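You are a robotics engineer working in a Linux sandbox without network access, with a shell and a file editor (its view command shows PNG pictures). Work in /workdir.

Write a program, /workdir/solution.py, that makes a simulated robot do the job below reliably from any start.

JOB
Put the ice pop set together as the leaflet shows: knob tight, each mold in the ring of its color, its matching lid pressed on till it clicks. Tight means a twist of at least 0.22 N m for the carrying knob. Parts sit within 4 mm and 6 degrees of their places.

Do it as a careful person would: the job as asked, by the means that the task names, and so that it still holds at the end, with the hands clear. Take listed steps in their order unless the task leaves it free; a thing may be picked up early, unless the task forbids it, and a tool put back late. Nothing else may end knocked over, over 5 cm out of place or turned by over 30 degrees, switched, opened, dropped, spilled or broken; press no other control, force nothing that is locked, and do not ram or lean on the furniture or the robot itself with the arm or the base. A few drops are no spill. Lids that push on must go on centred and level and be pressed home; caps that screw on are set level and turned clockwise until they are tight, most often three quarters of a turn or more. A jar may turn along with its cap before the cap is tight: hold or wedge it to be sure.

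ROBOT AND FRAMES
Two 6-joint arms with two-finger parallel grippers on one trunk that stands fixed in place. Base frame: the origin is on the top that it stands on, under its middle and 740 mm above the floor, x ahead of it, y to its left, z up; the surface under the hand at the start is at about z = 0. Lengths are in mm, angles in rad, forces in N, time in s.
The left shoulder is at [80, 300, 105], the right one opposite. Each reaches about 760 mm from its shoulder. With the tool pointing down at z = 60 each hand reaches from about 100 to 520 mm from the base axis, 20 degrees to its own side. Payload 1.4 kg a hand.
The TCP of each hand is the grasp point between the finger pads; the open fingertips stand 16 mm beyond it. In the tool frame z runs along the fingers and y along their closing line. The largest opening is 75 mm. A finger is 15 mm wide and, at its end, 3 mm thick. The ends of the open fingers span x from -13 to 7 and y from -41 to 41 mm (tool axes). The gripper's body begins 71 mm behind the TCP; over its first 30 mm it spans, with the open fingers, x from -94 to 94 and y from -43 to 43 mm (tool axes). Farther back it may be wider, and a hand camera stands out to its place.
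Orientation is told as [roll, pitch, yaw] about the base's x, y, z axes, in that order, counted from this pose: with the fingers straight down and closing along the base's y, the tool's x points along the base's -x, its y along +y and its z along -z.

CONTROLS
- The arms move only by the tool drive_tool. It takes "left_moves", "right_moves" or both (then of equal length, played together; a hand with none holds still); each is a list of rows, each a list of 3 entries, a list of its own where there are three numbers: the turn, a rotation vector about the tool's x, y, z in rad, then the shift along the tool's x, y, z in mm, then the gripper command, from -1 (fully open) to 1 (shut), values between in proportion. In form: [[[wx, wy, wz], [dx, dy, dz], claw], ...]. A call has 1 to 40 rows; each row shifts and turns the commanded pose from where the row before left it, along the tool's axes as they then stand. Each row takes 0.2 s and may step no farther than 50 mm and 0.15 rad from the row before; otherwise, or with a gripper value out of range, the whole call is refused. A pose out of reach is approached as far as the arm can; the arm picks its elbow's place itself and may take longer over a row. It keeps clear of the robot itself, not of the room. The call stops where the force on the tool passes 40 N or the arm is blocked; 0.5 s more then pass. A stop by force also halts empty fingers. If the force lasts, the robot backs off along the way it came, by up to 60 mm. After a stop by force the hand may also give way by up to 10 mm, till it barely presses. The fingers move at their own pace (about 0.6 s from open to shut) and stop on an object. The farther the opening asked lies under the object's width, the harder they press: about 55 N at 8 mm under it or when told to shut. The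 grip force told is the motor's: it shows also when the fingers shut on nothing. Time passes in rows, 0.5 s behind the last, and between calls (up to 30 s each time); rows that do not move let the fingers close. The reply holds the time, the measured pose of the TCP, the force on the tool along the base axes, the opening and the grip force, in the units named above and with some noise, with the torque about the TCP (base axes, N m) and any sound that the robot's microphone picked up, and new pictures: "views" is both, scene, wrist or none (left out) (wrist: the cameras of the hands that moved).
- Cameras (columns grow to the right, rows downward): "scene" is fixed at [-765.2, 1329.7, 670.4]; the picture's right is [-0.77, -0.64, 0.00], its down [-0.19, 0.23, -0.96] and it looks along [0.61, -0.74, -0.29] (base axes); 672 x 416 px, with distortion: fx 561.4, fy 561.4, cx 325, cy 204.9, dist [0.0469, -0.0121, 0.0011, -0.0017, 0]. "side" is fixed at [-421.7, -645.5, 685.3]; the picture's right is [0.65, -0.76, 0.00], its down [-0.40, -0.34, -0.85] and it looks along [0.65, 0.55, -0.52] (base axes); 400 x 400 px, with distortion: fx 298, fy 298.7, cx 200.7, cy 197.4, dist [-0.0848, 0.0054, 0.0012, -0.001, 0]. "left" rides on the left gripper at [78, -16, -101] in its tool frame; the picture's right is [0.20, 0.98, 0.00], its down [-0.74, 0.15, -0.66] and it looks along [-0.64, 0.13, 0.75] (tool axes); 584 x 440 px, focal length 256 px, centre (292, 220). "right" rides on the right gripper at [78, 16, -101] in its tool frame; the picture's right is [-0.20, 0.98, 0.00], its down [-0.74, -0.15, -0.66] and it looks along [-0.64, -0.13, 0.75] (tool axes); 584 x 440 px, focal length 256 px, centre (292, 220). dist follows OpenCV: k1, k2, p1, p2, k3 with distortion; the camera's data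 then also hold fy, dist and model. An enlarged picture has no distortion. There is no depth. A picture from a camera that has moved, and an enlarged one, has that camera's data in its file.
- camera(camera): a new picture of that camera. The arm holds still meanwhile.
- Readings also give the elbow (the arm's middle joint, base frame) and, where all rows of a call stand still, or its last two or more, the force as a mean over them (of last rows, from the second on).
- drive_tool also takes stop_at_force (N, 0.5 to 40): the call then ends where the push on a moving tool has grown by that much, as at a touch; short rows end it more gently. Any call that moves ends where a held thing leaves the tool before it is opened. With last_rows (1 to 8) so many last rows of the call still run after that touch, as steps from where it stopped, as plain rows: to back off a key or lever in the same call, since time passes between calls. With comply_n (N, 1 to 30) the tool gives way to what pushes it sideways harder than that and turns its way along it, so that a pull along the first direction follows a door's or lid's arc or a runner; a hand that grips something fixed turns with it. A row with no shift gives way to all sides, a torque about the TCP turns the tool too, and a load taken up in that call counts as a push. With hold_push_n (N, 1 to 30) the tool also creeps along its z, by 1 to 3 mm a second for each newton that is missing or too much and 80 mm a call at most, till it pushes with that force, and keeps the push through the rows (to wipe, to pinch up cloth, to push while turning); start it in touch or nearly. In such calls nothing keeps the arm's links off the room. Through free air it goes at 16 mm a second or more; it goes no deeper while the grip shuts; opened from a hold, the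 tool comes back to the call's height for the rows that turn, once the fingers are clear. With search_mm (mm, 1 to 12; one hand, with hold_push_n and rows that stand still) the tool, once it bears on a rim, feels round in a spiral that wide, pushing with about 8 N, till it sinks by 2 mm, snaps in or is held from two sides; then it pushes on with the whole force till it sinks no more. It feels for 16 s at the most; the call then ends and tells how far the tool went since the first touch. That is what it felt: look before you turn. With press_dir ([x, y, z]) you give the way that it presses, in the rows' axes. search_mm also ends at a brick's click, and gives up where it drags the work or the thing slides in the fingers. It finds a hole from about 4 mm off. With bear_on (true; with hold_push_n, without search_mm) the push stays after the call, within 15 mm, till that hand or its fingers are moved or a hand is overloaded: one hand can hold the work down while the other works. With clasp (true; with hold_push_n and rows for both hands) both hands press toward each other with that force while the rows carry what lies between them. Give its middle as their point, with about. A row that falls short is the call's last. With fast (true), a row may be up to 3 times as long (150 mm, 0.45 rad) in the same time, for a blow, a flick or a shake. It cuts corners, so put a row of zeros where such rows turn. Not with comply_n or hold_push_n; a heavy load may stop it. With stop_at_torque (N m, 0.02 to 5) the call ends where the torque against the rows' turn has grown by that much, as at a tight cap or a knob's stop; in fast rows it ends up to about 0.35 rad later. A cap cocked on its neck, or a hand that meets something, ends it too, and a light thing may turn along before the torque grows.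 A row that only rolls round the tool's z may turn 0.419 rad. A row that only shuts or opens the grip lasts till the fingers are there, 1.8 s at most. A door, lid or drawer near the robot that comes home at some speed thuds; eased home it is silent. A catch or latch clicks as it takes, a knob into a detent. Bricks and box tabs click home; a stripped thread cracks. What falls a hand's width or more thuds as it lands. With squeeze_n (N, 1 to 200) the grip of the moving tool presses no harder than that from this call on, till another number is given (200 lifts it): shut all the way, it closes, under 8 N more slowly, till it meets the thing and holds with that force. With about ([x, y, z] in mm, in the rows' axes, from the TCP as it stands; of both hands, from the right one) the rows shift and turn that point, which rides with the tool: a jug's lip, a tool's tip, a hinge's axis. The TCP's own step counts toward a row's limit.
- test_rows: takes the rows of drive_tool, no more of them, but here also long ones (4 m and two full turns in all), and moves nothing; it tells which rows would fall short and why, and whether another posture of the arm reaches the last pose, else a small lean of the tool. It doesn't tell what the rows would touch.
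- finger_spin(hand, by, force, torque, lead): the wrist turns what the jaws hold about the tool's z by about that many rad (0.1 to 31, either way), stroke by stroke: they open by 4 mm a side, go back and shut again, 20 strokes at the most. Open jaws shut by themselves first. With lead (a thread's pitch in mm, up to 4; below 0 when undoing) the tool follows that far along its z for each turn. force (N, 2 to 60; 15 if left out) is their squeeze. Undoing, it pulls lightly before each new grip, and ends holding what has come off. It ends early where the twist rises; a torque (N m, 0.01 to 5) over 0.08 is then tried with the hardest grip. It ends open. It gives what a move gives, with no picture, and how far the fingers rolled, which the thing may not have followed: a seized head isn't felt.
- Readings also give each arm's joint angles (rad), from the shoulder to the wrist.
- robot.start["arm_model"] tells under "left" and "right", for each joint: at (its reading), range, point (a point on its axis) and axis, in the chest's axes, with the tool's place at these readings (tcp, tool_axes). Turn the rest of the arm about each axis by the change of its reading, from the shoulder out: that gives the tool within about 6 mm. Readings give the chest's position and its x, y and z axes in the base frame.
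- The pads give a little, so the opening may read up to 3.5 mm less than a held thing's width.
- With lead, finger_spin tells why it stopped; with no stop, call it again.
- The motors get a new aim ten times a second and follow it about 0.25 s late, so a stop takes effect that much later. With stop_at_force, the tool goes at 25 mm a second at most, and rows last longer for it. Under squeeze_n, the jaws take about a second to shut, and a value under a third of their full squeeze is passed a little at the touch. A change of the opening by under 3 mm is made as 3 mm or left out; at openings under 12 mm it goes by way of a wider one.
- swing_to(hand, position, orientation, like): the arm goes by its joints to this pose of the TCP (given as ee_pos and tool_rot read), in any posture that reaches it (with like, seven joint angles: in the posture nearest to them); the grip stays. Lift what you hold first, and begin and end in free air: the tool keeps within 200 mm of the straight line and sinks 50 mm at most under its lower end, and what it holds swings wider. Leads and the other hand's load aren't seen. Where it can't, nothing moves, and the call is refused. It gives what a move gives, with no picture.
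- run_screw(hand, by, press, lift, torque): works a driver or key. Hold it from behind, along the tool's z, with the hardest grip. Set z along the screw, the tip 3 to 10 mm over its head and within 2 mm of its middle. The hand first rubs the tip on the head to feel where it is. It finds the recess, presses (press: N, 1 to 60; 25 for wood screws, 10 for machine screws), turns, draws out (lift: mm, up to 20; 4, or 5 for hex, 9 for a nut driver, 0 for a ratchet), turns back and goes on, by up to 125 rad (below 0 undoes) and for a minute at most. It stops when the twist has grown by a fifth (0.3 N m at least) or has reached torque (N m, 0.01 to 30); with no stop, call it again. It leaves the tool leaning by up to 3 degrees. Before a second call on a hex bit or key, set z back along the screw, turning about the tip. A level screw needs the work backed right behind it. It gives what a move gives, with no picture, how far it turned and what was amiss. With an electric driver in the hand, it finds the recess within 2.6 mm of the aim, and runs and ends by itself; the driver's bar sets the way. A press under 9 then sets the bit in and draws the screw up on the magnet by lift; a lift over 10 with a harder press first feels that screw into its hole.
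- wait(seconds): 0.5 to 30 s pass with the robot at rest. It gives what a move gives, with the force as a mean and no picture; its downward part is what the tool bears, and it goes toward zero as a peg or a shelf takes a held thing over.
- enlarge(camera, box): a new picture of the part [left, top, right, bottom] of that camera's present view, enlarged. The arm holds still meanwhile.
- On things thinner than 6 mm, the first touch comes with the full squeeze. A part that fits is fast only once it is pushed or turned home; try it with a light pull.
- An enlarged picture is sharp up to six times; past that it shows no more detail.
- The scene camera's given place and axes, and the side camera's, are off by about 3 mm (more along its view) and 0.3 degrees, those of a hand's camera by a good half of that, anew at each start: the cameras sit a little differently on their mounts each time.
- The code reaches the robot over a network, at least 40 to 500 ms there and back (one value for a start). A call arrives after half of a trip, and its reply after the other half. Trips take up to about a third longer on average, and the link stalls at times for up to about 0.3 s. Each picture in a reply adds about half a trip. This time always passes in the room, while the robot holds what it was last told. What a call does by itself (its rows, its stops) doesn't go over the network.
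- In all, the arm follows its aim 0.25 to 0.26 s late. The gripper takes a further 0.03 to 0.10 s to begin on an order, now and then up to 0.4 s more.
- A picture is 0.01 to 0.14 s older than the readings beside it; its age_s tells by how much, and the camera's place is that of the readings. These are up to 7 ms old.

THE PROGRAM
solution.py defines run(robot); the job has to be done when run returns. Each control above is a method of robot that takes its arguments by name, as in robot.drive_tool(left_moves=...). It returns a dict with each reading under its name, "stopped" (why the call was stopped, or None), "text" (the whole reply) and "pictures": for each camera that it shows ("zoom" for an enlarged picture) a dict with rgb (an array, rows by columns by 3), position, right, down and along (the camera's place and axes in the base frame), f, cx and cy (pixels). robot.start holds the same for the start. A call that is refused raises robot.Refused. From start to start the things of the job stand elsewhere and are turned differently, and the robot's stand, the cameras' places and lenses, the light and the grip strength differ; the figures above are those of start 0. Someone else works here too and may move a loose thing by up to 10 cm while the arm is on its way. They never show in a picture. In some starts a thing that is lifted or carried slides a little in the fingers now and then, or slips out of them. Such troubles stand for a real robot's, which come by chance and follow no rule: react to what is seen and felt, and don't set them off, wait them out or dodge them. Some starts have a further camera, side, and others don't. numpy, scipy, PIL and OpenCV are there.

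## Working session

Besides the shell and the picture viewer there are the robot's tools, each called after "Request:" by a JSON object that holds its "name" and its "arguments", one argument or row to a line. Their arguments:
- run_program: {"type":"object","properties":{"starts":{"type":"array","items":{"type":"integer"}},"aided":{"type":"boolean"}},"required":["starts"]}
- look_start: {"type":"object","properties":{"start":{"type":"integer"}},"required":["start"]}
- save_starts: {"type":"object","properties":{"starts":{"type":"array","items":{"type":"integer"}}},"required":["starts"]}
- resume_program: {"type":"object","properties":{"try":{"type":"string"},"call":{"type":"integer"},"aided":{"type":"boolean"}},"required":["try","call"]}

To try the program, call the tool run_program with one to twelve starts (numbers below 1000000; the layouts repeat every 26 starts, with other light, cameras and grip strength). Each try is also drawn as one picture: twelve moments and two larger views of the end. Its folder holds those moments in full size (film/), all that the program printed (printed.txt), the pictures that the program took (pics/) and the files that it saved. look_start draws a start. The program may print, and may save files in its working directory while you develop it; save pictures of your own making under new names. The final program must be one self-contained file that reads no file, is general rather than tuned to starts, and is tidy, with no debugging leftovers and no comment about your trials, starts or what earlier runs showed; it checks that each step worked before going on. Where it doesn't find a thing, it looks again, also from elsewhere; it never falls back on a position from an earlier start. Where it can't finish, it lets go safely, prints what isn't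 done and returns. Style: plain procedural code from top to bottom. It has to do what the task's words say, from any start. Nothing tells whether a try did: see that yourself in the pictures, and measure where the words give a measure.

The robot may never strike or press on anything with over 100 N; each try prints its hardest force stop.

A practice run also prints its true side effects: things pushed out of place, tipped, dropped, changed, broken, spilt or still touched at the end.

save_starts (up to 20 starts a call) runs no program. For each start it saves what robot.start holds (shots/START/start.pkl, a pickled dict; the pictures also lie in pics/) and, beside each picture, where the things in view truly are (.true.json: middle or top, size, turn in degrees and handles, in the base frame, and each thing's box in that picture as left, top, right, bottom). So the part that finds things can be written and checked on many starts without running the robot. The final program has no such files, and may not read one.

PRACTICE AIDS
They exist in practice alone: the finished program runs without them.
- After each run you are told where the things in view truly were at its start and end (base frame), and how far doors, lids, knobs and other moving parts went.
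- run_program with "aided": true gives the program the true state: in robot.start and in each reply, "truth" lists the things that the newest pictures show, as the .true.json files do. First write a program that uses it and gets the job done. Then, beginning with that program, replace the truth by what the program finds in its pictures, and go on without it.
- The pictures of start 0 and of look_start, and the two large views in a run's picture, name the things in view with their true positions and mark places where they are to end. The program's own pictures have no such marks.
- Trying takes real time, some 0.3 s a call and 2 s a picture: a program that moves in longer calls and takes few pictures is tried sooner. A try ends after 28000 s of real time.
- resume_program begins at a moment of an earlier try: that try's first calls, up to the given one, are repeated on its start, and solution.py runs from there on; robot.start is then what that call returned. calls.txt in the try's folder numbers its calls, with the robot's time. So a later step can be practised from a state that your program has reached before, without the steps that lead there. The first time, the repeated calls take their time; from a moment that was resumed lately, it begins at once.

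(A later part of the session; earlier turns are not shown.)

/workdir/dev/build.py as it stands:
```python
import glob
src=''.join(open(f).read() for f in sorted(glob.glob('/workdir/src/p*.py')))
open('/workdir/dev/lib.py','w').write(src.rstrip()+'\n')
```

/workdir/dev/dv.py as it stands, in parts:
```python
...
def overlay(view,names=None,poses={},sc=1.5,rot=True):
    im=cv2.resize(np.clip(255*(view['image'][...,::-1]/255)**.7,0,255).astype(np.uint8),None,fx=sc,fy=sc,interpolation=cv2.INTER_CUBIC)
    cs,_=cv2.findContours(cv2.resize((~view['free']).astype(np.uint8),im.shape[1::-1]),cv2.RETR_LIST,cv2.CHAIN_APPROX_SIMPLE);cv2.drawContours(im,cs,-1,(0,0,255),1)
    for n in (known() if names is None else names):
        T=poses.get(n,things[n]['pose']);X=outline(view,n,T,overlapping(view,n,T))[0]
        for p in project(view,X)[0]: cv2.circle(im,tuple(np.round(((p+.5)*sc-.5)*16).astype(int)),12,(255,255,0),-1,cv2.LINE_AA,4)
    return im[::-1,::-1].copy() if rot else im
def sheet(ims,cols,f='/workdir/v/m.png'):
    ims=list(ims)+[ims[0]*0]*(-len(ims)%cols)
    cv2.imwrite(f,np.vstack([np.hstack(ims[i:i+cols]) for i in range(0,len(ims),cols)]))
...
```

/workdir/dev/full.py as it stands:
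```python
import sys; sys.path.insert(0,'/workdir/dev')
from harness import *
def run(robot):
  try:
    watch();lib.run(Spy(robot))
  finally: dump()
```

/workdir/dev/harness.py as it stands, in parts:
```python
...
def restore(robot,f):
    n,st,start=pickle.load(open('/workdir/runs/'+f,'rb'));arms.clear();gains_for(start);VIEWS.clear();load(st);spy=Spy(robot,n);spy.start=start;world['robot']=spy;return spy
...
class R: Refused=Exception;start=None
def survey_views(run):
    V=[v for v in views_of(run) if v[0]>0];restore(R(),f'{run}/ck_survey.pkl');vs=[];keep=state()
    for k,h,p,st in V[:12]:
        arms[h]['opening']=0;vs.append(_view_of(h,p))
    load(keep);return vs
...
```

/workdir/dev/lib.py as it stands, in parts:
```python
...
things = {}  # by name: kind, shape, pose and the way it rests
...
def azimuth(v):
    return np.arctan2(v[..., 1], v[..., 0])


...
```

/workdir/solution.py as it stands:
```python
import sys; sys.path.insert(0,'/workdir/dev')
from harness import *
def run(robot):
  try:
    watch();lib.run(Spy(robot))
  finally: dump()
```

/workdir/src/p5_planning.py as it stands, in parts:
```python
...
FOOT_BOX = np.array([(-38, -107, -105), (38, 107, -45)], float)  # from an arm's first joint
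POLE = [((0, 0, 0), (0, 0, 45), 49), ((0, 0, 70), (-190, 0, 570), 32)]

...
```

```bash
cd /workdir; sed -i 's/((0, 0, 70), (-190, 0, 570), 32)/((0, 0, 70), (-125, 0, 570), 30)/; s/((0, 0, 0), (0, 0, 45), 49)/((0, 0, 0), (0, 0, 35), 52)/' src/p5_planning.py; python dev/build.py; cd dev;  OMP_NUM_THREADS=1 timeout 570 python t26.py 026_start{8,14}  2>&1 | tail -20; cd ..; cp dev/full.py solution.py
```

```text
026_start8 29s stand [352. -68.] cc:r15 kk:r98> kk:r53 rm:l23 om:r23 ym:r68w32> ym:r45 gm:r23 bm:l38 pm:r52 rl:l75> rl:l45 ol:l53 yl:r53 gl:r23 bl:r30 pl:l105> pl:r53
026_start14 22s stand [ 360. -196.] cc:r15 kk:r53 rm:r15 om:r15 ym:r53 gm:r30 bm:r30 pm:r38 rl:l53 ol:l53 yl:r75h30(2.8)> yl:r23 gl:l68> gl:r53 bl:r52 pl:l52
82240
```

Request:
{"name": "run_program", "arguments": {
  "starts": [34,40,41,42,43,45,46,47,37,29,30,49]
}}

```text
start 34: the program ran to its end; ended at 1199 s after 702 calls; force stops 0; side effects: none; picture: runs/028_start34/film.png
truly, at the start (base frame, mm): ice pop stand middle [347.0, -70.0, 45.0], turned -90.0 degrees; mold carrier middle [260.0, -295.0, 9.0], turned -28.0 degrees; red ice pop mold middle [210.0, 380.0, 48.0], turned -175.0 degrees; orange ice pop mold middle [275.0, -460.0, 48.0], turned -110.0 degrees; yellow ice pop mold middle [26.0, 130.0, 17.0], turned 145.0 degrees; green ice pop mold middle [444.0, -535.0, 48.0], turned -55.0 degrees; blue ice pop mold middle [561.0, 309.0, 48.0], turned -11.0 degrees; purple ice pop mold middle [364.0, -509.0, 48.0], turned 159.0 degrees; carrying knob middle [445.0, -195.0, 16.0], turned -6.0 degrees; red ice pop lid middle [422.0, 251.0, 18.0], turned 163.0 degrees; orange ice pop lid middle [548.0, 198.0, 18.0], turned -69.0 degrees; yellow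 ice pop lid middle [132.0, 68.0, 18.0], turned 160.0 degrees; green ice pop lid middle [124.0, -78.0, 18.0], turned 112.0 degrees; blue ice pop lid middle [460.0, 132.0, 18.0], turned 82.0 degrees; purple ice pop lid middle [403.0, 74.0, 18.0], turned 98.0 degrees; lid holder middle [287.0, 175.0, 29.0], turned -90.0 degrees
truly, at the end (base frame, mm): ice pop stand middle [347.0, -70.0, 45.0], turned -90.0 degrees; mold carrier middle [347.0, -70.0, 64.0], turned -30.0 degrees; red ice pop mold middle [346.0, -9.0, 58.0], turned 50.0 degrees; orange ice pop mold middle [401.0, -39.0, 58.0], turned -68.0 degrees; yellow ice pop mold middle [401.0, -102.0, 58.0], turned 38.0 degrees; green ice pop mold middle [346.0, -132.0, 58.0], turned 32.0 degrees; blue ice pop mold middle [293.0, -102.0, 58.0], turned -41.0 degrees; purple ice pop mold middle [293.0, -40.0, 58.0], turned -177.0 degrees; carrying knob middle [347.0, -70.0, 103.0], turned -118.0 degrees; red ice pop lid middle [346.0, -9.0, 97.0], turned 115.0 degrees; orange ice pop lid middle [401.0, -39.0, 97.0], turned 155.0 degrees; yellow ice pop lid middle [401.0, -102.0, 97.0], turned -80.0 degrees; green ice pop lid middle [346.0, -132.0, 97.0], turned -157.0 degrees; blue ice pop lid middle [293.0, -102.0, 97.0], turned -166.0 degrees; purple ice pop lid middle [293.0, -40.0, 97.0], turned 170.0 degrees; lid holder middle [287.0, 175.0, 29.0], turned -90.0 degrees
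the set is put together

start 40: the program ran to its end; ended at 1085 s after 607 calls; force stops 1, the hardest at 40 N; side effects: none; picture: runs/028_start40/film.png
truly, at the start (base frame, mm): ice pop stand middle [350.0, -198.0, 45.0], turned -87.0 degrees; mold carrier middle [314.0, -456.0, 9.0], turned 89.0 degrees; red ice pop mold middle [157.0, -154.0, 48.0], turned -46.0 degrees; orange ice pop mold middle [499.0, -297.0, 48.0], turned 139.0 degrees; yellow ice pop mold middle [438.0, 187.0, 48.0], turned 57.0 degrees; green ice pop mold middle [534.0, -446.0, 48.0], turned 26.0 degrees; blue ice pop mold middle [55.0, -79.0, 48.0], turned 32.0 degrees; purple ice pop mold middle [422.0, -637.0, 48.0], turned -37.0 degrees; carrying knob middle [454.0, -521.0, 16.0], turned -133.0 degrees; red ice pop lid middle [440.0, 86.0, 18.0], turned -153.0 degrees; orange ice pop lid middle [126.0, 160.0, 18.0], turned 161.0 degrees; yellow ice pop lid middle [168.0, -282.0, 18.0], turned 92.0 degrees; green ice pop lid middle [336.0, 253.0, 18.0], turned 54.0 degrees; blue ice pop lid middle [495.0, -18.0, 18.0], turned -5.0 degrees; purple ice pop lid middle [380.0, -27.0, 18.0], turned -126.0 degrees; lid holder middle [287.0, 75.0, 29.0], turned -90.0 degrees
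truly, at the end (base frame, mm): ice pop stand middle [351.0, -197.0, 45.0], turned -86.0 degrees; mold carrier middle [351.0, -197.0, 64.0], turned 154.0 degrees; red ice pop mold middle [346.0, -136.0, 58.0], turned -2.0 degrees; orange ice pop mold middle [403.0, -162.0, 58.0], turned 142.0 degrees; yellow ice pop mold middle [407.0, -224.0, 58.0], turned 77.0 degrees; green ice pop mold middle [354.0, -259.0, 58.0], turned 106.0 degrees; blue ice pop mold middle [300.0, -231.0, 58.0], turned -98.0 degrees; purple ice pop mold middle [295.0, -170.0, 58.0], turned -18.0 degrees; carrying knob middle [351.0, -197.0, 103.0], turned -93.0 degrees; red ice pop lid middle [346.0, -136.0, 97.0], turned 129.0 degrees; orange ice pop lid middle [403.0, -162.0, 97.0], turned 144.0 degrees; yellow ice pop lid middle [407.0, -224.0, 97.0], turned -59.0 degrees; green ice pop lid middle [354.0, -259.0, 97.0], turned -89.0 degrees; blue ice pop lid middle [300.0, -231.0, 97.0], turned -96.0 degrees; purple ice pop lid middle [295.0, -170.0, 97.0], turned 148.0 degrees; lid holder middle [287.0, 75.0, 29.0], turned -90.0 degrees
the right arm was stopped: stopped in row 4 (right hand): the force on the tool passed its limit at 40 N (the readings are from after the stop); the commanded pose is now the measured one
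the set is put together

start 41: the program ran to its end; ended at 1204 s after 679 calls; force stops 0; side effects: none; picture: runs/028_start41/film.png
truly, at the start (base frame, mm): ice pop stand middle [297.0, -179.0, 45.0], turned -179.0 degrees; mold carrier middle [227.0, -403.0, 9.0], turned -15.0 degrees; red ice pop mold middle [497.0, 33.0, 48.0], turned -101.0 degrees; orange ice pop mold middle [387.0, -329.0, 48.0], turned -24.0 degrees; yellow ice pop mold middle [477.0, -150.0, 48.0], turned 160.0 degrees; green ice pop mold middle [235.0, -657.0, 48.0], turned -74.0 degrees; blue ice pop mold middle [571.0, 78.0, 48.0], turned 5.0 degrees; purple ice pop mold middle [386.0, -424.0, 48.0], turned 173.0 degrees; carrying knob middle [363.0, -626.0, 16.0], turned -115.0 degrees; red ice pop lid middle [355.0, 113.0, 56.0], turned -82.0 degrees; orange ice pop lid middle [72.0, 107.0, 18.0], turned -53.0 degrees; yellow ice pop lid middle [524.0, 203.0, 18.0], turned -132.0 degrees; green ice pop lid middle [405.0, -10.0, 18.0], turned -101.0 degrees; blue ice pop lid middle [203.0, 247.0, 18.0], turned -70.0 degrees; purple ice pop lid middle [376.0, 264.0, 18.0], turned 129.0 degrees; ice pop leaflet middle [636.0, -190.0, 133.0], turned -89.0 degrees
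truly, at the end (base frame, mm): ice pop stand middle [296.0, -179.0, 45.0], turned -178.0 degrees; mold carrier middle [297.0, -179.0, 64.0], turned 2.0 degrees; red ice pop mold middle [358.0, -177.0, 58.0], turned -129.0 degrees; orange ice pop mold middle [328.0, -232.0, 58.0], turned 63.0 degrees; yellow ice pop mold middle [266.0, -233.0, 58.0], turned -177.0 degrees; green ice pop mold middle [235.0, -180.0, 58.0], turned -31.0 degrees; blue ice pop mold middle [264.0, -128.0, 58.0], turned -51.0 degrees; purple ice pop mold middle [326.0, -124.0, 58.0], turned -129.0 degrees; carrying knob middle [296.0, -179.0, 103.0], turned 165.0 degrees; red ice pop lid middle [358.0, -177.0, 97.0], turned -122.0 degrees; orange ice pop lid middle [328.0, -232.0, 97.0], turned 128.0 degrees; yellow ice pop lid middle [266.0, -233.0, 97.0], turned -125.0 degrees; green ice pop lid middle [235.0, -180.0, 97.0], turned 137.0 degrees; blue ice pop lid middle [264.0, -128.0, 97.0], turned 167.0 degrees; purple ice pop lid middle [326.0, -124.0, 97.0], turned 113.0 degrees; lid holder middle [287.0, 75.0, 29.0], turned -90.0 degrees
the knob is not tight
the set is put together

start 42: the program ran to its end; ended at 1144 s after 695 calls; force stops 0; side effects: none; picture: runs/028_start42/film.png
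truly, at the start (base frame, mm): ice pop stand middle [421.0, -128.0, 45.0], turned 178.0 degrees; mold carrier middle [242.0, -441.0, 9.0], turned 162.0 degrees; red ice pop mold middle [469.0, 80.0, 48.0], turned -81.0 degrees; orange ice pop mold middle [283.0, -169.0, 48.0], turned 51.0 degrees; yellow ice pop mold middle [445.0, 355.0, 48.0], turned 12.0 degrees; green ice pop mold middle [469.0, -316.0, 48.0], turned 41.0 degrees; blue ice pop mold middle [528.0, 278.0, 48.0], turned -21.0 degrees; purple ice pop mold middle [155.0, -215.0, 48.0], turned 10.0 degrees; carrying knob middle [594.0, -360.0, 16.0], turned -77.0 degrees; red ice pop lid middle [47.0, 133.0, 18.0], turned -66.0 degrees; orange ice pop lid middle [230.0, 44.0, 18.0], turned 140.0 degrees; yellow ice pop lid middle [357.0, 337.0, 18.0], turned -102.0 degrees; green ice pop lid middle [150.0, -92.0, 18.0], turned 144.0 degrees; blue ice pop lid middle [172.0, 149.0, 18.0], turned -53.0 degrees; purple ice pop lid middle [218.0, -27.0, 18.0], turned -158.0 degrees; lid holder middle [287.0, 175.0, 29.0], turned -90.0 degrees
truly, at the end (base frame, mm): ice pop stand middle [421.0, -128.0, 45.0], turned 178.0 degrees; mold carrier middle [421.0, -128.0, 64.0], turned -122.0 degrees; red ice pop mold middle [484.0, -130.0, 58.0], turned -113.0 degrees; orange ice pop mold middle [451.0, -184.0, 58.0], turned 70.0 degrees; yellow ice pop mold middle [389.0, -182.0, 58.0], turned 0.0 degrees; green ice pop mold middle [359.0, -125.0, 58.0], turned 12.0 degrees; blue ice pop mold middle [393.0, -75.0, 58.0], turned -98.0 degrees; purple ice pop mold middle [454.0, -77.0, 58.0], turned 67.0 degrees; carrying knob middle [421.0, -128.0, 103.0], turned 18.0 degrees; red ice pop lid middle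 [484.0, -130.0, 97.0], turned -142.0 degrees; orange ice pop lid middle [451.0, -184.0, 97.0], turned -83.0 degrees; yellow ice pop lid middle [389.0, -182.0, 97.0], turned 94.0 degrees; green ice pop lid middle [359.0, -125.0, 97.0], turned 73.0 degrees; blue ice pop lid middle [393.0, -75.0, 97.0], turned 64.0 degrees; purple ice pop lid middle [454.0, -77.0, 97.0], turned 151.0 degrees; lid holder middle [287.0, 175.0, 29.0], turned -90.0 degrees
the right arm was stopped: stopped in row 6 (right hand): the held thing left the tool; the commanded pose is now the measured one
the set is put together

start 43: the program ran to its end; ended at 1302 s after 743 calls; force stops 0; side effects: none; picture: runs/028_start43/film.png
truly, at the start (base frame, mm): ice pop stand middle [396.0, -104.0, 45.0], turned -93.0 degrees; mold carrier middle [319.0, -361.0, 9.0], turned 172.0 degrees; red ice pop mold middle [442.0, 79.0, 48.0], turned -163.0 degrees; orange ice pop mold middle [489.0, -412.0, 48.0], turned 96.0 degrees; yellow ice pop mold middle [498.0, 276.0, 48.0], turned 3.0 degrees; green ice pop mold middle [460.0, -277.0, 48.0], turned -102.0 degrees; blue ice pop mold middle [570.0, 143.0, 48.0], turned 105.0 degrees; purple ice pop mold middle [295.0, -628.0, 48.0], turned 136.0 degrees; carrying knob middle [469.0, -476.0, 16.0], turned 9.0 degrees; red ice pop lid middle [136.0, -6.0, 18.0], turned -77.0 degrees; orange ice pop lid middle [281.0, 327.0, 18.0], turned 157.0 degrees; yellow ice pop lid middle [108.0, -126.0, 18.0], turned 100.0 degrees; green ice pop lid middle [240.0, -129.0, 18.0], turned 49.0 degrees; blue ice pop lid middle [449.0, 169.0, 26.0], turned -166.0 degrees; purple ice pop lid middle [156.0, 165.0, 18.0], turned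 60.0 degrees; lid holder middle [302.0, 119.0, 29.0], turned -86.0 degrees
truly, at the end (base frame, mm): ice pop stand middle [395.0, -104.0, 45.0], turned -93.0 degrees; mold carrier middle [395.0, -104.0, 64.0], turned -94.0 degrees; red ice pop mold middle [398.0, -41.0, 58.0], turned -105.0 degrees; orange ice pop mold middle [451.0, -75.0, 58.0], turned 134.0 degrees; yellow ice pop mold middle [448.0, -138.0, 58.0], turned -125.0 degrees; green ice pop mold middle [391.0, -167.0, 58.0], turned -44.0 degrees; blue ice pop mold middle [339.0, -133.0, 58.0], turned 102.0 degrees; purple ice pop mold middle [344.0, -71.0, 58.0], turned 163.0 degrees; carrying knob middle [395.0, -104.0, 103.0], turned -135.0 degrees; red ice pop lid middle [398.0, -41.0, 97.0], turned 169.0 degrees; orange ice pop lid middle [451.0, -75.0, 97.0], turned 121.0 degrees; yellow ice pop lid middle [448.0, -138.0, 97.0], turned -145.0 degrees; green ice pop lid middle [391.0, -167.0, 97.0], turned -30.0 degrees; blue ice pop lid middle [339.0, -133.0, 97.0], turned 19.0 degrees; purple ice pop lid middle [344.0, -71.0, 97.0], turned 173.0 degrees; lid holder middle [302.0, 119.0, 29.0], turned -86.0 degrees
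the left arm was stopped: stopped in row 6 (left hand): the held thing left the tool; the commanded pose is now the measured one
the set is put together

start 45: the program ran to its end; ended at 1626 s after 706 calls; force stops 1, the hardest at 40 N; side effects: none; picture: runs/028_start45/film.png
truly, at the start (base frame, mm): ice pop stand middle [250.0, -229.0, 45.0], turned 23.0 degrees; mold carrier middle [110.0, -586.0, 9.0], turned -102.0 degrees; red ice pop mold middle [403.0, -174.0, 48.0], turned 89.0 degrees; orange ice pop mold middle [604.0, -478.0, 48.0], turned -13.0 degrees; yellow ice pop mold middle [436.0, -88.0, 48.0], turned 13.0 degrees; green ice pop mold middle [253.0, -663.0, 48.0], turned -109.0 degrees; blue ice pop mold middle [351.0, -35.0, 48.0], turned -11.0 degrees; purple ice pop mold middle [413.0, -382.0, 48.0], turned 154.0 degrees; carrying knob middle [116.0, -426.0, 16.0], turned -179.0 degrees; red ice pop lid middle [428.0, 236.0, 18.0], turned 52.0 degrees; orange ice pop lid middle [146.0, 165.0, 18.0], turned 112.0 degrees; yellow ice pop lid middle [430.0, 28.0, 18.0], turned 102.0 degrees; green ice pop lid middle [209.0, 229.0, 18.0], turned 9.0 degrees; blue ice pop lid middle [381.0, 121.0, 18.0], turned 118.0 degrees; purple ice pop lid middle [24.0, -129.0, 18.0], turned -27.0 degrees; ice pop leaflet middle [599.0, -217.0, 133.0], turned -90.0 degrees
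truly, at the end (base frame, mm): ice pop stand middle [250.0, -229.0, 45.0], turned 23.0 degrees; mold carrier middle [250.0, -229.0, 64.0], turned 24.0 degrees; red ice pop mold middle [192.0, -253.0, 58.0], turned 77.0 degrees; orange ice pop mold middle [245.0, 62.0, 106.0], turned 26.0 degrees; yellow ice pop mold middle [256.0, -166.0, 58.0], turned 29.0 degrees; green ice pop mold middle [253.0, -663.0, 48.0], turned -109.0 degrees; blue ice pop mold middle [351.0, -35.0, 48.0], turned -11.0 degrees; purple ice pop mold middle [413.0, -382.0, 48.0], turned 154.0 degrees; carrying knob middle [250.0, -229.0, 103.0], turned 119.0 degrees; red ice pop lid middle [428.0, 236.0, 18.0], turned 52.0 degrees; orange ice pop lid middle [146.0, 165.0, 18.0], turned 112.0 degrees; yellow ice pop lid middle [430.0, 28.0, 18.0], turned 102.0 degrees; green ice pop lid middle [209.0, 229.0, 18.0], turned 9.0 degrees; blue ice pop lid middle [381.0, 121.0, 18.0], turned 118.0 degrees; purple ice pop lid middle [24.0, -129.0, 18.0], turned -27.0 degrees; lid holder middle [238.0, 42.0, 29.0], turned -87.0 degrees
the orange mold is nowhere to be seen
the orange mold is nowhere to be seen
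the orange mold is nowhere to be seen
the orange mold is nowhere to be seen
the orange mold is nowhere to be seen
the orange mold is nowhere to be seen
the orange mold is nowhere to be seen
the orange mold is nowhere to be seen
not done: orange mold, green mold, blue mold, purple mold, red lid, orange lid, yellow lid, green lid, blue lid, purple lid

start 46: the program ran to its end; ended at 1798 s after 829 calls; force stops 0; side effects: none; picture: runs/028_start46/film.png
truly, at the start (base frame, mm): ice pop stand middle [339.0, -160.0, 45.0], turned -91.0 degrees; mold carrier middle [253.0, -430.0, 9.0], turned -134.0 degrees; red ice pop mold middle [118.0, 125.0, 48.0], turned -7.0 degrees; orange ice pop mold middle [482.0, -406.0, 48.0], turned 28.0 degrees; yellow ice pop mold middle [490.0, 56.0, 48.0], turned -62.0 degrees; green ice pop mold middle [486.0, -231.0, 48.0], turned -6.0 degrees; blue ice pop mold middle [407.0, 76.0, 48.0], turned 128.0 degrees; purple ice pop mold middle [446.0, -500.0, 48.0], turned -101.0 degrees; carrying knob middle [131.0, -611.0, 16.0], turned 148.0 degrees; red ice pop lid middle [387.0, 338.0, 18.0], turned 29.0 degrees; orange ice pop lid middle [132.0, -58.0, 18.0], turned 139.0 degrees; yellow ice pop lid middle [618.0, 115.0, 18.0], turned 5.0 degrees; green ice pop lid middle [277.0, 260.0, 18.0], turned -66.0 degrees; blue ice pop lid middle [414.0, 2.0, 18.0], turned 37.0 degrees; purple ice pop lid middle [434.0, 191.0, 18.0], turned -133.0 degrees; lid holder middle [287.0, 75.0, 29.0], turned -90.0 degrees
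truly, at the end (base frame, mm): ice pop stand middle [339.0, -160.0, 45.0], turned -91.0 degrees; mold carrier middle [339.0, -160.0, 64.0], turned -151.0 degrees; red ice pop mold middle [340.0, -98.0, 58.0], turned -22.0 degrees; orange ice pop mold middle [392.0, -130.0, 58.0], turned 37.0 degrees; yellow ice pop mold middle [393.0, -192.0, 58.0], turned -33.0 degrees; green ice pop mold middle [338.0, -221.0, 58.0], turned 41.0 degrees; blue ice pop mold middle [286.0, -191.0, 58.0], turned 93.0 degrees; purple ice pop mold middle [285.0, -128.0, 58.0], turned -100.0 degrees; carrying knob middle [339.0, -160.0, 103.0], turned -167.0 degrees; red ice pop lid middle [340.0, -98.0, 97.0], turned -160.0 degrees; orange ice pop lid middle [392.0, -130.0, 97.0], turned 38.0 degrees; yellow ice pop lid middle [393.0, -192.0, 97.0], turned 73.0 degrees; green ice pop lid middle [338.0, -221.0, 97.0], turned -139.0 degrees; blue ice pop lid middle [286.0, -191.0, 97.0], turned -98.0 degrees; purple ice pop lid middle [285.0, -128.0, 97.0], turned 129.0 degrees; lid holder middle [287.0, 75.0, 29.0], turned -90.0 degrees
the right arm was stopped: stopped in row 6 (right hand): the held thing left the tool; the commanded pose is now the measured one
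a pose is out of reach of the left arm
the orange lid is not seen in the fingers
the left hand has no room for the yellow lid there
the right hand has no room for the red lid there
the stand is not where it was
the right arm was stopped: stopped in row 9 (right hand): the held thing left the tool; the commanded pose is now the measured one
the right arm was stopped: stopped in row 6 (right hand): the held thing left the tool; the commanded pose is now the measured one
the set is put together

start 47: the program ran to its end; ended at 1168 s after 696 calls; force stops 0; side effects: none; picture: runs/028_start47/film.png
truly, at the start (base frame, mm): ice pop stand middle [404.0, 113.0, 45.0], turned -89.0 degrees; mold carrier middle [341.0, -99.0, 9.0], turned -94.0 degrees; red ice pop mold middle [274.0, 222.0, 48.0], turned -88.0 degrees; orange ice pop mold middle [140.0, -214.0, 48.0], turned -10.0 degrees; yellow ice pop mold middle [438.0, 549.0, 48.0], turned -179.0 degrees; green ice pop mold middle [309.0, -300.0, 48.0], turned -96.0 degrees; blue ice pop mold middle [124.0, 481.0, 48.0], turned -131.0 degrees; purple ice pop mold middle [427.0, -338.0, 48.0], turned 138.0 degrees; carrying knob middle [515.0, -159.0, 16.0], turned 128.0 degrees; red ice pop lid middle [516.0, 451.0, 18.0], turned 50.0 degrees; orange ice pop lid middle [456.0, 333.0, 18.0], turned -107.0 degrees; yellow ice pop lid middle [160.0, 296.0, 18.0], turned -111.0 degrees; green ice pop lid middle [114.0, 93.0, 18.0], turned -81.0 degrees; blue ice pop lid middle [347.0, 554.0, 18.0], turned 71.0 degrees; purple ice pop lid middle [204.0, 80.0, 18.0], turned 96.0 degrees; lid holder middle [287.0, 375.0, 29.0], turned -90.0 degrees
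truly, at the end (base frame, mm): ice pop stand middle [405.0, 112.0, 45.0], turned -88.0 degrees; mold carrier middle [404.0, 113.0, 64.0], turned -88.0 degrees; red ice pop mold middle [402.0, 173.0, 58.0], turned -79.0 degrees; orange ice pop mold middle [457.0, 145.0, 58.0], turned 103.0 degrees; yellow ice pop mold middle [459.0, 82.0, 58.0], turned 90.0 degrees; green ice pop mold middle [406.0, 51.0, 58.0], turned -46.0 degrees; blue ice pop mold middle [351.0, 80.0, 58.0], turned 128.0 degrees; purple ice pop mold middle [350.0, 143.0, 58.0], turned -156.0 degrees; carrying knob middle [405.0, 112.0, 103.0], turned -138.0 degrees; red ice pop lid middle [402.0, 173.0, 97.0], turned 105.0 degrees; orange ice pop lid middle [457.0, 145.0, 97.0], turned -151.0 degrees; yellow ice pop lid middle [459.0, 82.0, 97.0], turned 110.0 degrees; green ice pop lid middle [406.0, 51.0, 97.0], turned -156.0 degrees; blue ice pop lid middle [351.0, 80.0, 97.0], turned -139.0 degrees; purple ice pop lid middle [350.0, 143.0, 97.0], turned -2.0 degrees; lid holder middle [287.0, 375.0, 29.0], turned -90.0 degrees
the red mold does not go onto its place
the left arm was stopped: stopped in row 9 (left hand): the held thing left the tool; the commanded pose is now the measured one
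the set is put together

start 37: the program ran to its end; ended at 1316 s after 755 calls; force stops 0; side effects: none; picture: runs/028_start37/film.png
truly, at the start (base frame, mm): ice pop stand middle [347.0, 130.0, 45.0], turned -90.0 degrees; mold carrier middle [186.0, -87.0, 9.0], turned -72.0 degrees; red ice pop mold middle [502.0, 196.0, 48.0], turned -67.0 degrees; orange ice pop mold middle [403.0, -8.0, 48.0], turned -79.0 degrees; yellow ice pop mold middle [325.0, 554.0, 48.0], turned 72.0 degrees; green ice pop mold middle [355.0, -280.0, 48.0], turned -102.0 degrees; blue ice pop mold middle [496.0, 384.0, 48.0], turned 2.0 degrees; purple ice pop mold middle [210.0, -302.0, 48.0], turned 25.0 degrees; carrying knob middle [542.0, -216.0, 16.0], turned -157.0 degrees; red ice pop lid middle [477.0, 514.0, 18.0], turned -135.0 degrees; orange ice pop lid middle [164.0, 479.0, 18.0], turned 165.0 degrees; yellow ice pop lid middle [145.0, 192.0, 18.0], turned -150.0 degrees; green ice pop lid middle [429.0, 324.0, 18.0], turned 158.0 degrees; blue ice pop lid middle [202.0, 330.0, 26.0], turned -102.0 degrees; purple ice pop lid middle [177.0, 94.0, 18.0], turned 120.0 degrees; lid holder middle [287.0, 375.0, 29.0], turned -90.0 degrees
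truly, at the end (base frame, mm): ice pop stand middle [347.0, 130.0, 45.0], turned -90.0 degrees; mold carrier middle [347.0, 130.0, 64.0], turned -30.0 degrees; red ice pop mold middle [347.0, 192.0, 58.0], turned -113.0 degrees; orange ice pop mold middle [400.0, 161.0, 58.0], turned -34.0 degrees; yellow ice pop mold middle [402.0, 98.0, 58.0], turned -31.0 degrees; green ice pop mold middle [348.0, 69.0, 58.0], turned -42.0 degrees; blue ice pop mold middle [292.0, 98.0, 58.0], turned -6.0 degrees; purple ice pop mold middle [293.0, 162.0, 58.0], turned 132.0 degrees; carrying knob middle [347.0, 130.0, 103.0], turned -104.0 degrees; red ice pop lid middle [347.0, 192.0, 97.0], turned -129.0 degrees; orange ice pop lid middle [400.0, 161.0, 97.0], turned -73.0 degrees; yellow ice pop lid middle [402.0, 98.0, 97.0], turned -140.0 degrees; green ice pop lid middle [348.0, 69.0, 97.0], turned -143.0 degrees; blue ice pop lid middle [292.0, 98.0, 97.0], turned -164.0 degrees; purple ice pop lid middle [293.0, 162.0, 97.0], turned 146.0 degrees; lid holder middle [287.0, 375.0, 29.0], turned -90.0 degrees
no hand can well take the blue lid
the set is put together

start 29: the program ran to its end; ended at 1125 s after 625 calls; force stops 0; side effects: none; picture: runs/028_start29/film.png
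truly, at the start (base frame, mm): ice pop stand middle [297.0, -220.0, 45.0], turned -90.0 degrees; mold carrier middle [136.0, -563.0, 9.0], turned 112.0 degrees; red ice pop mold middle [371.0, 23.0, 48.0], turned -99.0 degrees; orange ice pop mold middle [456.0, -528.0, 48.0], turned -75.0 degrees; yellow ice pop mold middle [526.0, 161.0, 48.0], turned 95.0 degrees; green ice pop mold middle [320.0, -434.0, 48.0], turned -140.0 degrees; blue ice pop mold middle [128.0, 190.0, 48.0], turned 149.0 degrees; purple ice pop mold middle [375.0, -662.0, 48.0], turned -146.0 degrees; carrying knob middle [337.0, -564.0, 16.0], turned 99.0 degrees; red ice pop lid middle [109.0, -178.0, 18.0], turned -125.0 degrees; orange ice pop lid middle [437.0, 126.0, 18.0], turned 98.0 degrees; yellow ice pop lid middle [151.0, -391.0, 18.0], turned -176.0 degrees; green ice pop lid middle [443.0, -12.0, 18.0], turned 63.0 degrees; blue ice pop lid middle [327.0, 213.0, 18.0], turned 138.0 degrees; purple ice pop lid middle [176.0, 75.0, 55.0], turned 120.0 degrees; lid holder middle [249.0, 6.0, 29.0], turned -87.0 degrees
truly, at the end (base frame, mm): ice pop stand middle [298.0, -220.0, 45.0], turned -90.0 degrees; mold carrier middle [297.0, -220.0, 64.0], turned -150.0 degrees; red ice pop mold middle [298.0, -158.0, 58.0], turned -88.0 degrees; orange ice pop mold middle [350.0, -188.0, 58.0], turned -46.0 degrees; yellow ice pop mold middle [350.0, -251.0, 58.0], turned 124.0 degrees; green ice pop mold middle [297.0, -281.0, 58.0], turned -51.0 degrees; blue ice pop mold middle [243.0, -250.0, 58.0], turned 59.0 degrees; purple ice pop mold middle [243.0, -189.0, 58.0], turned -131.0 degrees; carrying knob middle [298.0, -220.0, 103.0], turned 151.0 degrees; red ice pop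 lid middle [298.0, -158.0, 97.0], turned -144.0 degrees; orange ice pop lid middle [350.0, -188.0, 97.0], turned 62.0 degrees; yellow ice pop lid middle [350.0, -251.0, 97.0], turned 169.0 degrees; green ice pop lid middle [297.0, -281.0, 97.0], turned 157.0 degrees; blue ice pop lid middle [243.0, -250.0, 97.0], turned 142.0 degrees; purple ice pop lid middle [243.0, -189.0, 97.0], turned 73.0 degrees; lid holder middle [249.0, 6.0, 29.0], turned -87.0 degrees
the orange lid is not where it was
the set is put together

start 30: the program ran to its end; ended at 1231 s after 699 calls; force stops 0; side effects: none; picture: runs/028_start30/film.png
truly, at the start (base frame, mm): ice pop stand middle [340.0, -170.0, 45.0], turned -89.0 degrees; mold carrier middle [326.0, -404.0, 9.0], turned -79.0 degrees; red ice pop mold middle [476.0, -32.0, 48.0], turned 15.0 degrees; orange ice pop mold middle [155.0, -123.0, 48.0], turned -176.0 degrees; yellow ice pop mold middle [113.0, 156.0, 48.0], turned -1.0 degrees; green ice pop mold middle [465.0, -634.0, 48.0], turned 55.0 degrees; blue ice pop mold middle [472.0, 311.0, 48.0], turned -109.0 degrees; purple ice pop mold middle [483.0, -536.0, 48.0], turned -112.0 degrees; carrying knob middle [471.0, -419.0, 16.0], turned -5.0 degrees; red ice pop lid middle [377.0, 140.0, 18.0], turned 115.0 degrees; orange ice pop lid middle [422.0, 48.0, 18.0], turned -120.0 degrees; yellow ice pop lid middle [243.0, -37.0, 55.0], turned -91.0 degrees; green ice pop lid middle [111.0, 13.0, 18.0], turned -177.0 degrees; blue ice pop lid middle [324.0, 268.0, 18.0], turned -135.0 degrees; purple ice pop lid middle [557.0, 141.0, 18.0], turned 52.0 degrees; lid holder middle [287.0, 75.0, 29.0], turned -90.0 degrees
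truly, at the end (base frame, mm): ice pop stand middle [341.0, -170.0, 45.0], turned -88.0 degrees; mold carrier middle [341.0, -170.0, 64.0], turned -28.0 degrees; red ice pop mold middle [338.0, -109.0, 58.0], turned 3.0 degrees; orange ice pop mold middle [394.0, -138.0, 58.0], turned 153.0 degrees; yellow ice pop mold middle [396.0, -200.0, 58.0], turned -13.0 degrees; green ice pop mold middle [344.0, -232.0, 58.0], turned 117.0 degrees; blue ice pop mold middle [288.0, -204.0, 58.0], turned -135.0 degrees; purple ice pop mold middle [286.0, -142.0, 58.0], turned -80.0 degrees; carrying knob middle [341.0, -170.0, 103.0], turned -130.0 degrees; red ice pop lid middle [338.0, -109.0, 97.0], turned -170.0 degrees; orange ice pop lid middle [394.0, -138.0, 97.0], turned 113.0 degrees; yellow ice pop lid middle [396.0, -200.0, 97.0], turned -164.0 degrees; green ice pop lid middle [344.0, -232.0, 97.0], turned -107.0 degrees; blue ice pop lid middle [288.0, -204.0, 97.0], turned 86.0 degrees; purple ice pop lid middle [286.0, -142.0, 97.0], turned 90.0 degrees; lid holder middle [287.0, 75.0, 29.0], turned -90.0 degrees
the yellow mold is not where it was
the right arm was stopped: stopped in row 7 (right hand): the held thing left the tool; the commanded pose is now the measured one
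no hand can well take the red lid
the red lid is not where it was
the green lid is not seen in the fingers
the right arm was stopped: stopped in row 5 (right hand): the held thing left the tool; the commanded pose is now the measured one; drawing back
the set is put together

start 49: the program ran to its end; ended at 1602 s after 744 calls; force stops 0; side effects: none; picture: runs/028_start49/film.png
truly, at the start (base frame, mm): ice pop stand middle [343.0, 209.0, 45.0], turned -90.0 degrees; mold carrier middle [194.0, -57.0, 9.0], turned -66.0 degrees; red ice pop mold middle [501.0, 449.0, 48.0], turned -70.0 degrees; orange ice pop mold middle [527.0, -182.0, 48.0], turned 82.0 degrees; yellow ice pop mold middle [469.0, 698.0, 48.0], turned -85.0 degrees; green ice pop mold middle [391.0, 40.0, 48.0], turned 59.0 degrees; blue ice pop mold middle [104.0, 456.0, 48.0], turned 163.0 degrees; purple ice pop mold middle [335.0, -225.0, 48.0], turned -34.0 degrees; carrying knob middle [429.0, -116.0, 16.0], turned 136.0 degrees; red ice pop lid middle [454.0, 339.0, 18.0], turned -105.0 degrees; orange ice pop lid middle [430.0, 387.0, 18.0], turned 86.0 degrees; yellow ice pop lid middle [159.0, 265.0, 18.0], turned 124.0 degrees; green ice pop lid middle [156.0, 122.0, 18.0], turned -108.0 degrees; blue ice pop lid middle [538.0, 596.0, 18.0], turned 170.0 degrees; purple ice pop lid middle [484.0, 259.0, 18.0], turned 127.0 degrees; lid holder middle [287.0, 475.0, 29.0], turned -90.0 degrees
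truly, at the end (base frame, mm): ice pop stand middle [342.0, 210.0, 45.0], turned -90.0 degrees; mold carrier middle [342.0, 209.0, 64.0], turned 30.0 degrees; red ice pop mold middle [342.0, 272.0, 58.0], turned -129.0 degrees; orange ice pop mold middle [396.0, 242.0, 58.0], turned -179.0 degrees; yellow ice pop mold middle [397.0, 178.0, 58.0], turned 154.0 degrees; green ice pop mold middle [342.0, 148.0, 58.0], turned 74.0 degrees; blue ice pop mold middle [288.0, 179.0, 58.0], turned 59.0 degrees; purple ice pop mold middle [288.0, 240.0, 58.0], turned -19.0 degrees; carrying knob middle [342.0, 210.0, 103.0], turned -144.0 degrees; red ice pop lid middle [342.0, 272.0, 97.0], turned -146.0 degrees; orange ice pop lid middle [396.0, 242.0, 97.0], turned 28.0 degrees; yellow ice pop lid middle [397.0, 178.0, 97.0], turned 160.0 degrees; green ice pop lid middle [342.0, 148.0, 97.0], turned 144.0 degrees; blue ice pop lid middle [288.0, 179.0, 97.0], turned -130.0 degrees; purple ice pop lid middle [288.0, 240.0, 97.0], turned -97.0 degrees; lid holder middle [287.0, 475.0, 29.0], turned -90.0 degrees
the set is put together
```

```bash
cd /workdir
grep -v "glance True True\|== check\|force \[" runs/028_start45/log.txt | cut -c1-200 | head -40; grep -h cpu runs/028_*/log.txt
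```

```text
  34     70    study knob left None
  37     79    study knob right None
  39     82    study knob right None
  42     92    study knob right None
  45    104    study knob left None
  48    114    study knob left None
  51    122    study knob right None
  53    131    study knob right None
  55    138    study knob right [ 103. -430.   16.] tilt 94 v1
  57    144    study knob right [ 102. -430.   16.] tilt 94 v2
  59    147    study orange mold right None
  62    157    study orange mold left None
  65    166    study orange mold right None
  67    172    study orange mold right None
  69    175    study orange mold right [ 589. -495.   47.] tilt 0 v1
  71    179    study orange mold right [ 589. -495.   47.] tilt 0 v2
  73    182    study green mold right [ 232. -671.   47.] tilt 0 v1
  75    189    study green mold right [ 233. -671.   48.] tilt 0 v2
  77    195    study purple lid right [  17. -132.   18.] tilt 71 v2
  77    195 survey [   0.   -840.    708.72  649.42] {}
  77    195 carrier [  90. -591.    9.] tilt 0 v2 right lean 15 w 36 
  86    214    held True 34.0 [-0.08  0.42 -2.32  0.   -0.01  0.  ]
  97    232 knob [ 102. -431.   16.] tilt 94 v2 right lean 90 w 60.0 via [185. -10.  16.] tilt 94
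 105    253    held True 59.5 [ 0.57  0.43 -1.59  0.   -0.   -0.  ]
 108    265    lose orange lid [138. 156.  18.] tilt 71 v2
 114    276    lose blue lid [377. 108.  18.] tilt 71 v6
 114    276 knob [183. -13.  60.] tilt 91 v2 left lean 52 w 27.4 
 118    289    lose orange lid [144. 158.  18.] tilt 71 v2
 124    300    # drive_tool stopped in row 1 (left hand): the force on the tool passed its limit at 40 N (the readings are from after the  []
 126    302    held True 27.0 [-4.13  0.24  7.89 -0.01 -0.03  0.03]
 154    342    round knob right lean 15
 255    576    # drive_tool stopped in row 3 (right hand): the torque grew by the amount asked; the commanded pose is now the measured one []
 270    589 red mold [ 394. -188.   48.] tilt 1 v24 right lean 23 w 39 
 278    604    held True 38.0 [-0.99  0.36 -0.47  0.01  0.01  0.01]
 289    618 orange mold [ 590. -495.   47.] tilt 0 v2 right lean 68 w 39 via [245.  50.  48.] tilt 0
 297    638    held True 38.5 [ 0.84  0.27 -1.09  0.02  0.01 -0.02]
 299    647    lose blue lid [379. 107.  18.] tilt 71 v1
 305    658      glance: no orange mold [254.  73. 100.] tilt 10 v1
 309    670    lose orange mold [254.  73. 100.] tilt 10 v0
 309    670    study orange mold left None
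 625   1125 cpu 76 s, rss 278 MB, real 4030 s
 699   1231 cpu 93 s, rss 221 MB, real 4161 s
 702   1199 cpu 94 s, rss 221 MB, real 4112 s
 755   1316 cpu 125 s, rss 209 MB, real 4607 s
 607   1085 cpu 70 s, rss 228 MB, real 3696 s
 679   1204 cpu 87 s, rss 267 MB, real 4093 s
 695   1144 cpu 82 s, rss 219 MB, real 4072 s
 743   1302 cpu 99 s, rss 221 MB, real 4412 s
 706   1626 cpu 85 s, rss 315 MB, real 4594 s
 829   1798 cpu 139 s, rss 259 MB, real 6090 s
 696   1168 cpu 93 s, rss 210 MB, real 4158 s
 744   1602 cpu 129 s, rss 207 MB, real 5482 s
```

View /workdir/runs/028_start45/film.png

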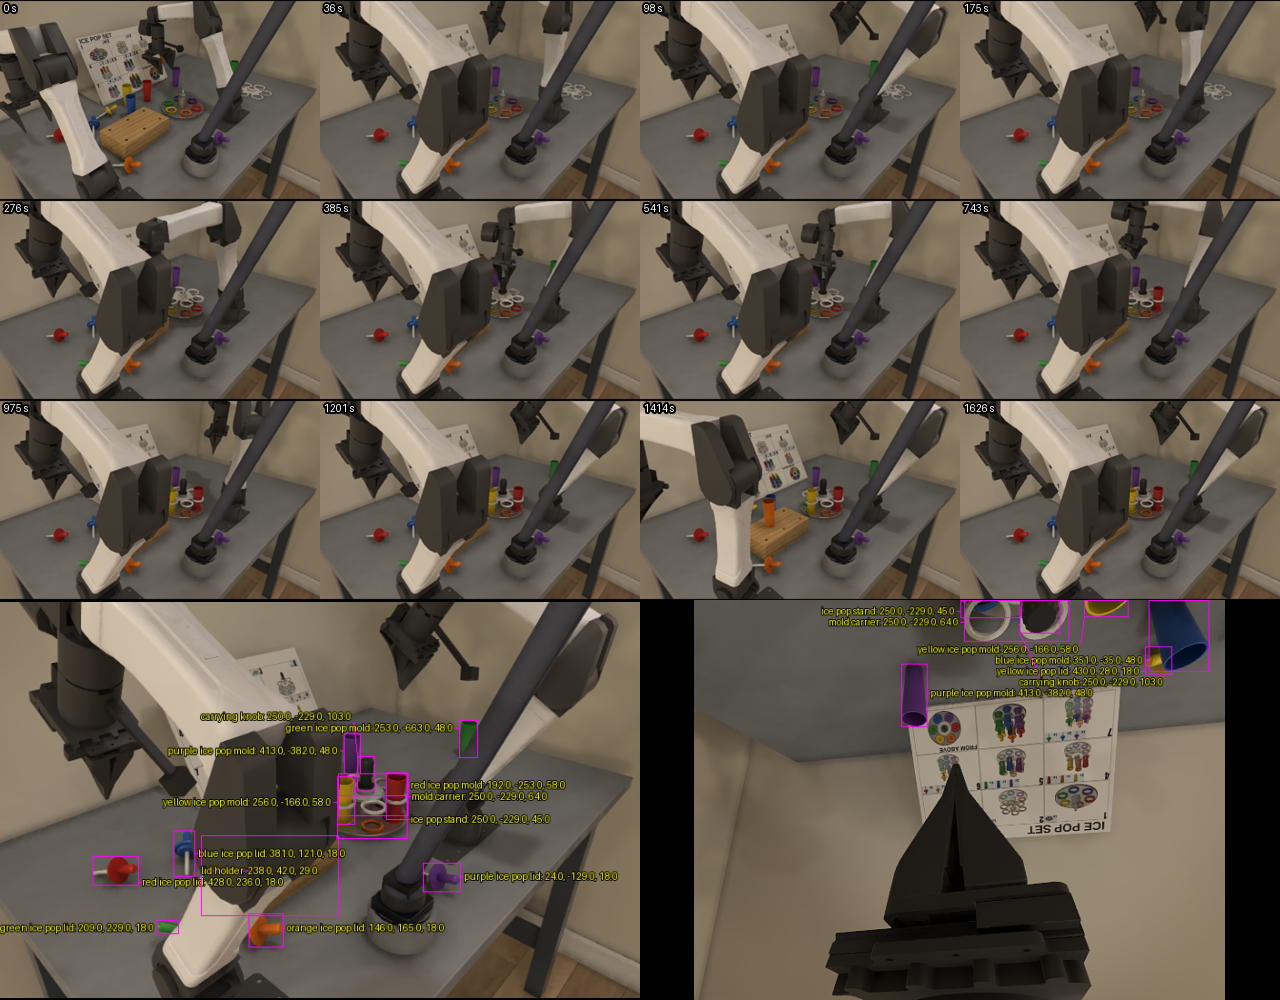

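```bash
cd /workdir/dev; python - <<'E'
from harness import *
for ck in ('survey','carrier','knob'):
    restore(R(),f'028_start45/ck_{ck}.pkl');t=things['holder'];print(ck,t['votes'],None if t['pose'] is None else (t['pose'][:3,3],np.degrees(azimuth(t['pose'][:3,0]))))
vs=survey_views('028_start45');sheet([overlay(vs[i],sc=.9) for i in (2,3,4,5,10,11)],3)
E
```

```text
survey 3 (array([205.53, 488.6 ,   0.18]), np.float64(-0.665988451007154))
carrier 3 (array([205.51, 488.05,   0.19]), np.float64(-0.6673733934957006))
knob 3 (array([204.79, 487.43,   0.21]), np.float64(-0.5952214406943171))
```

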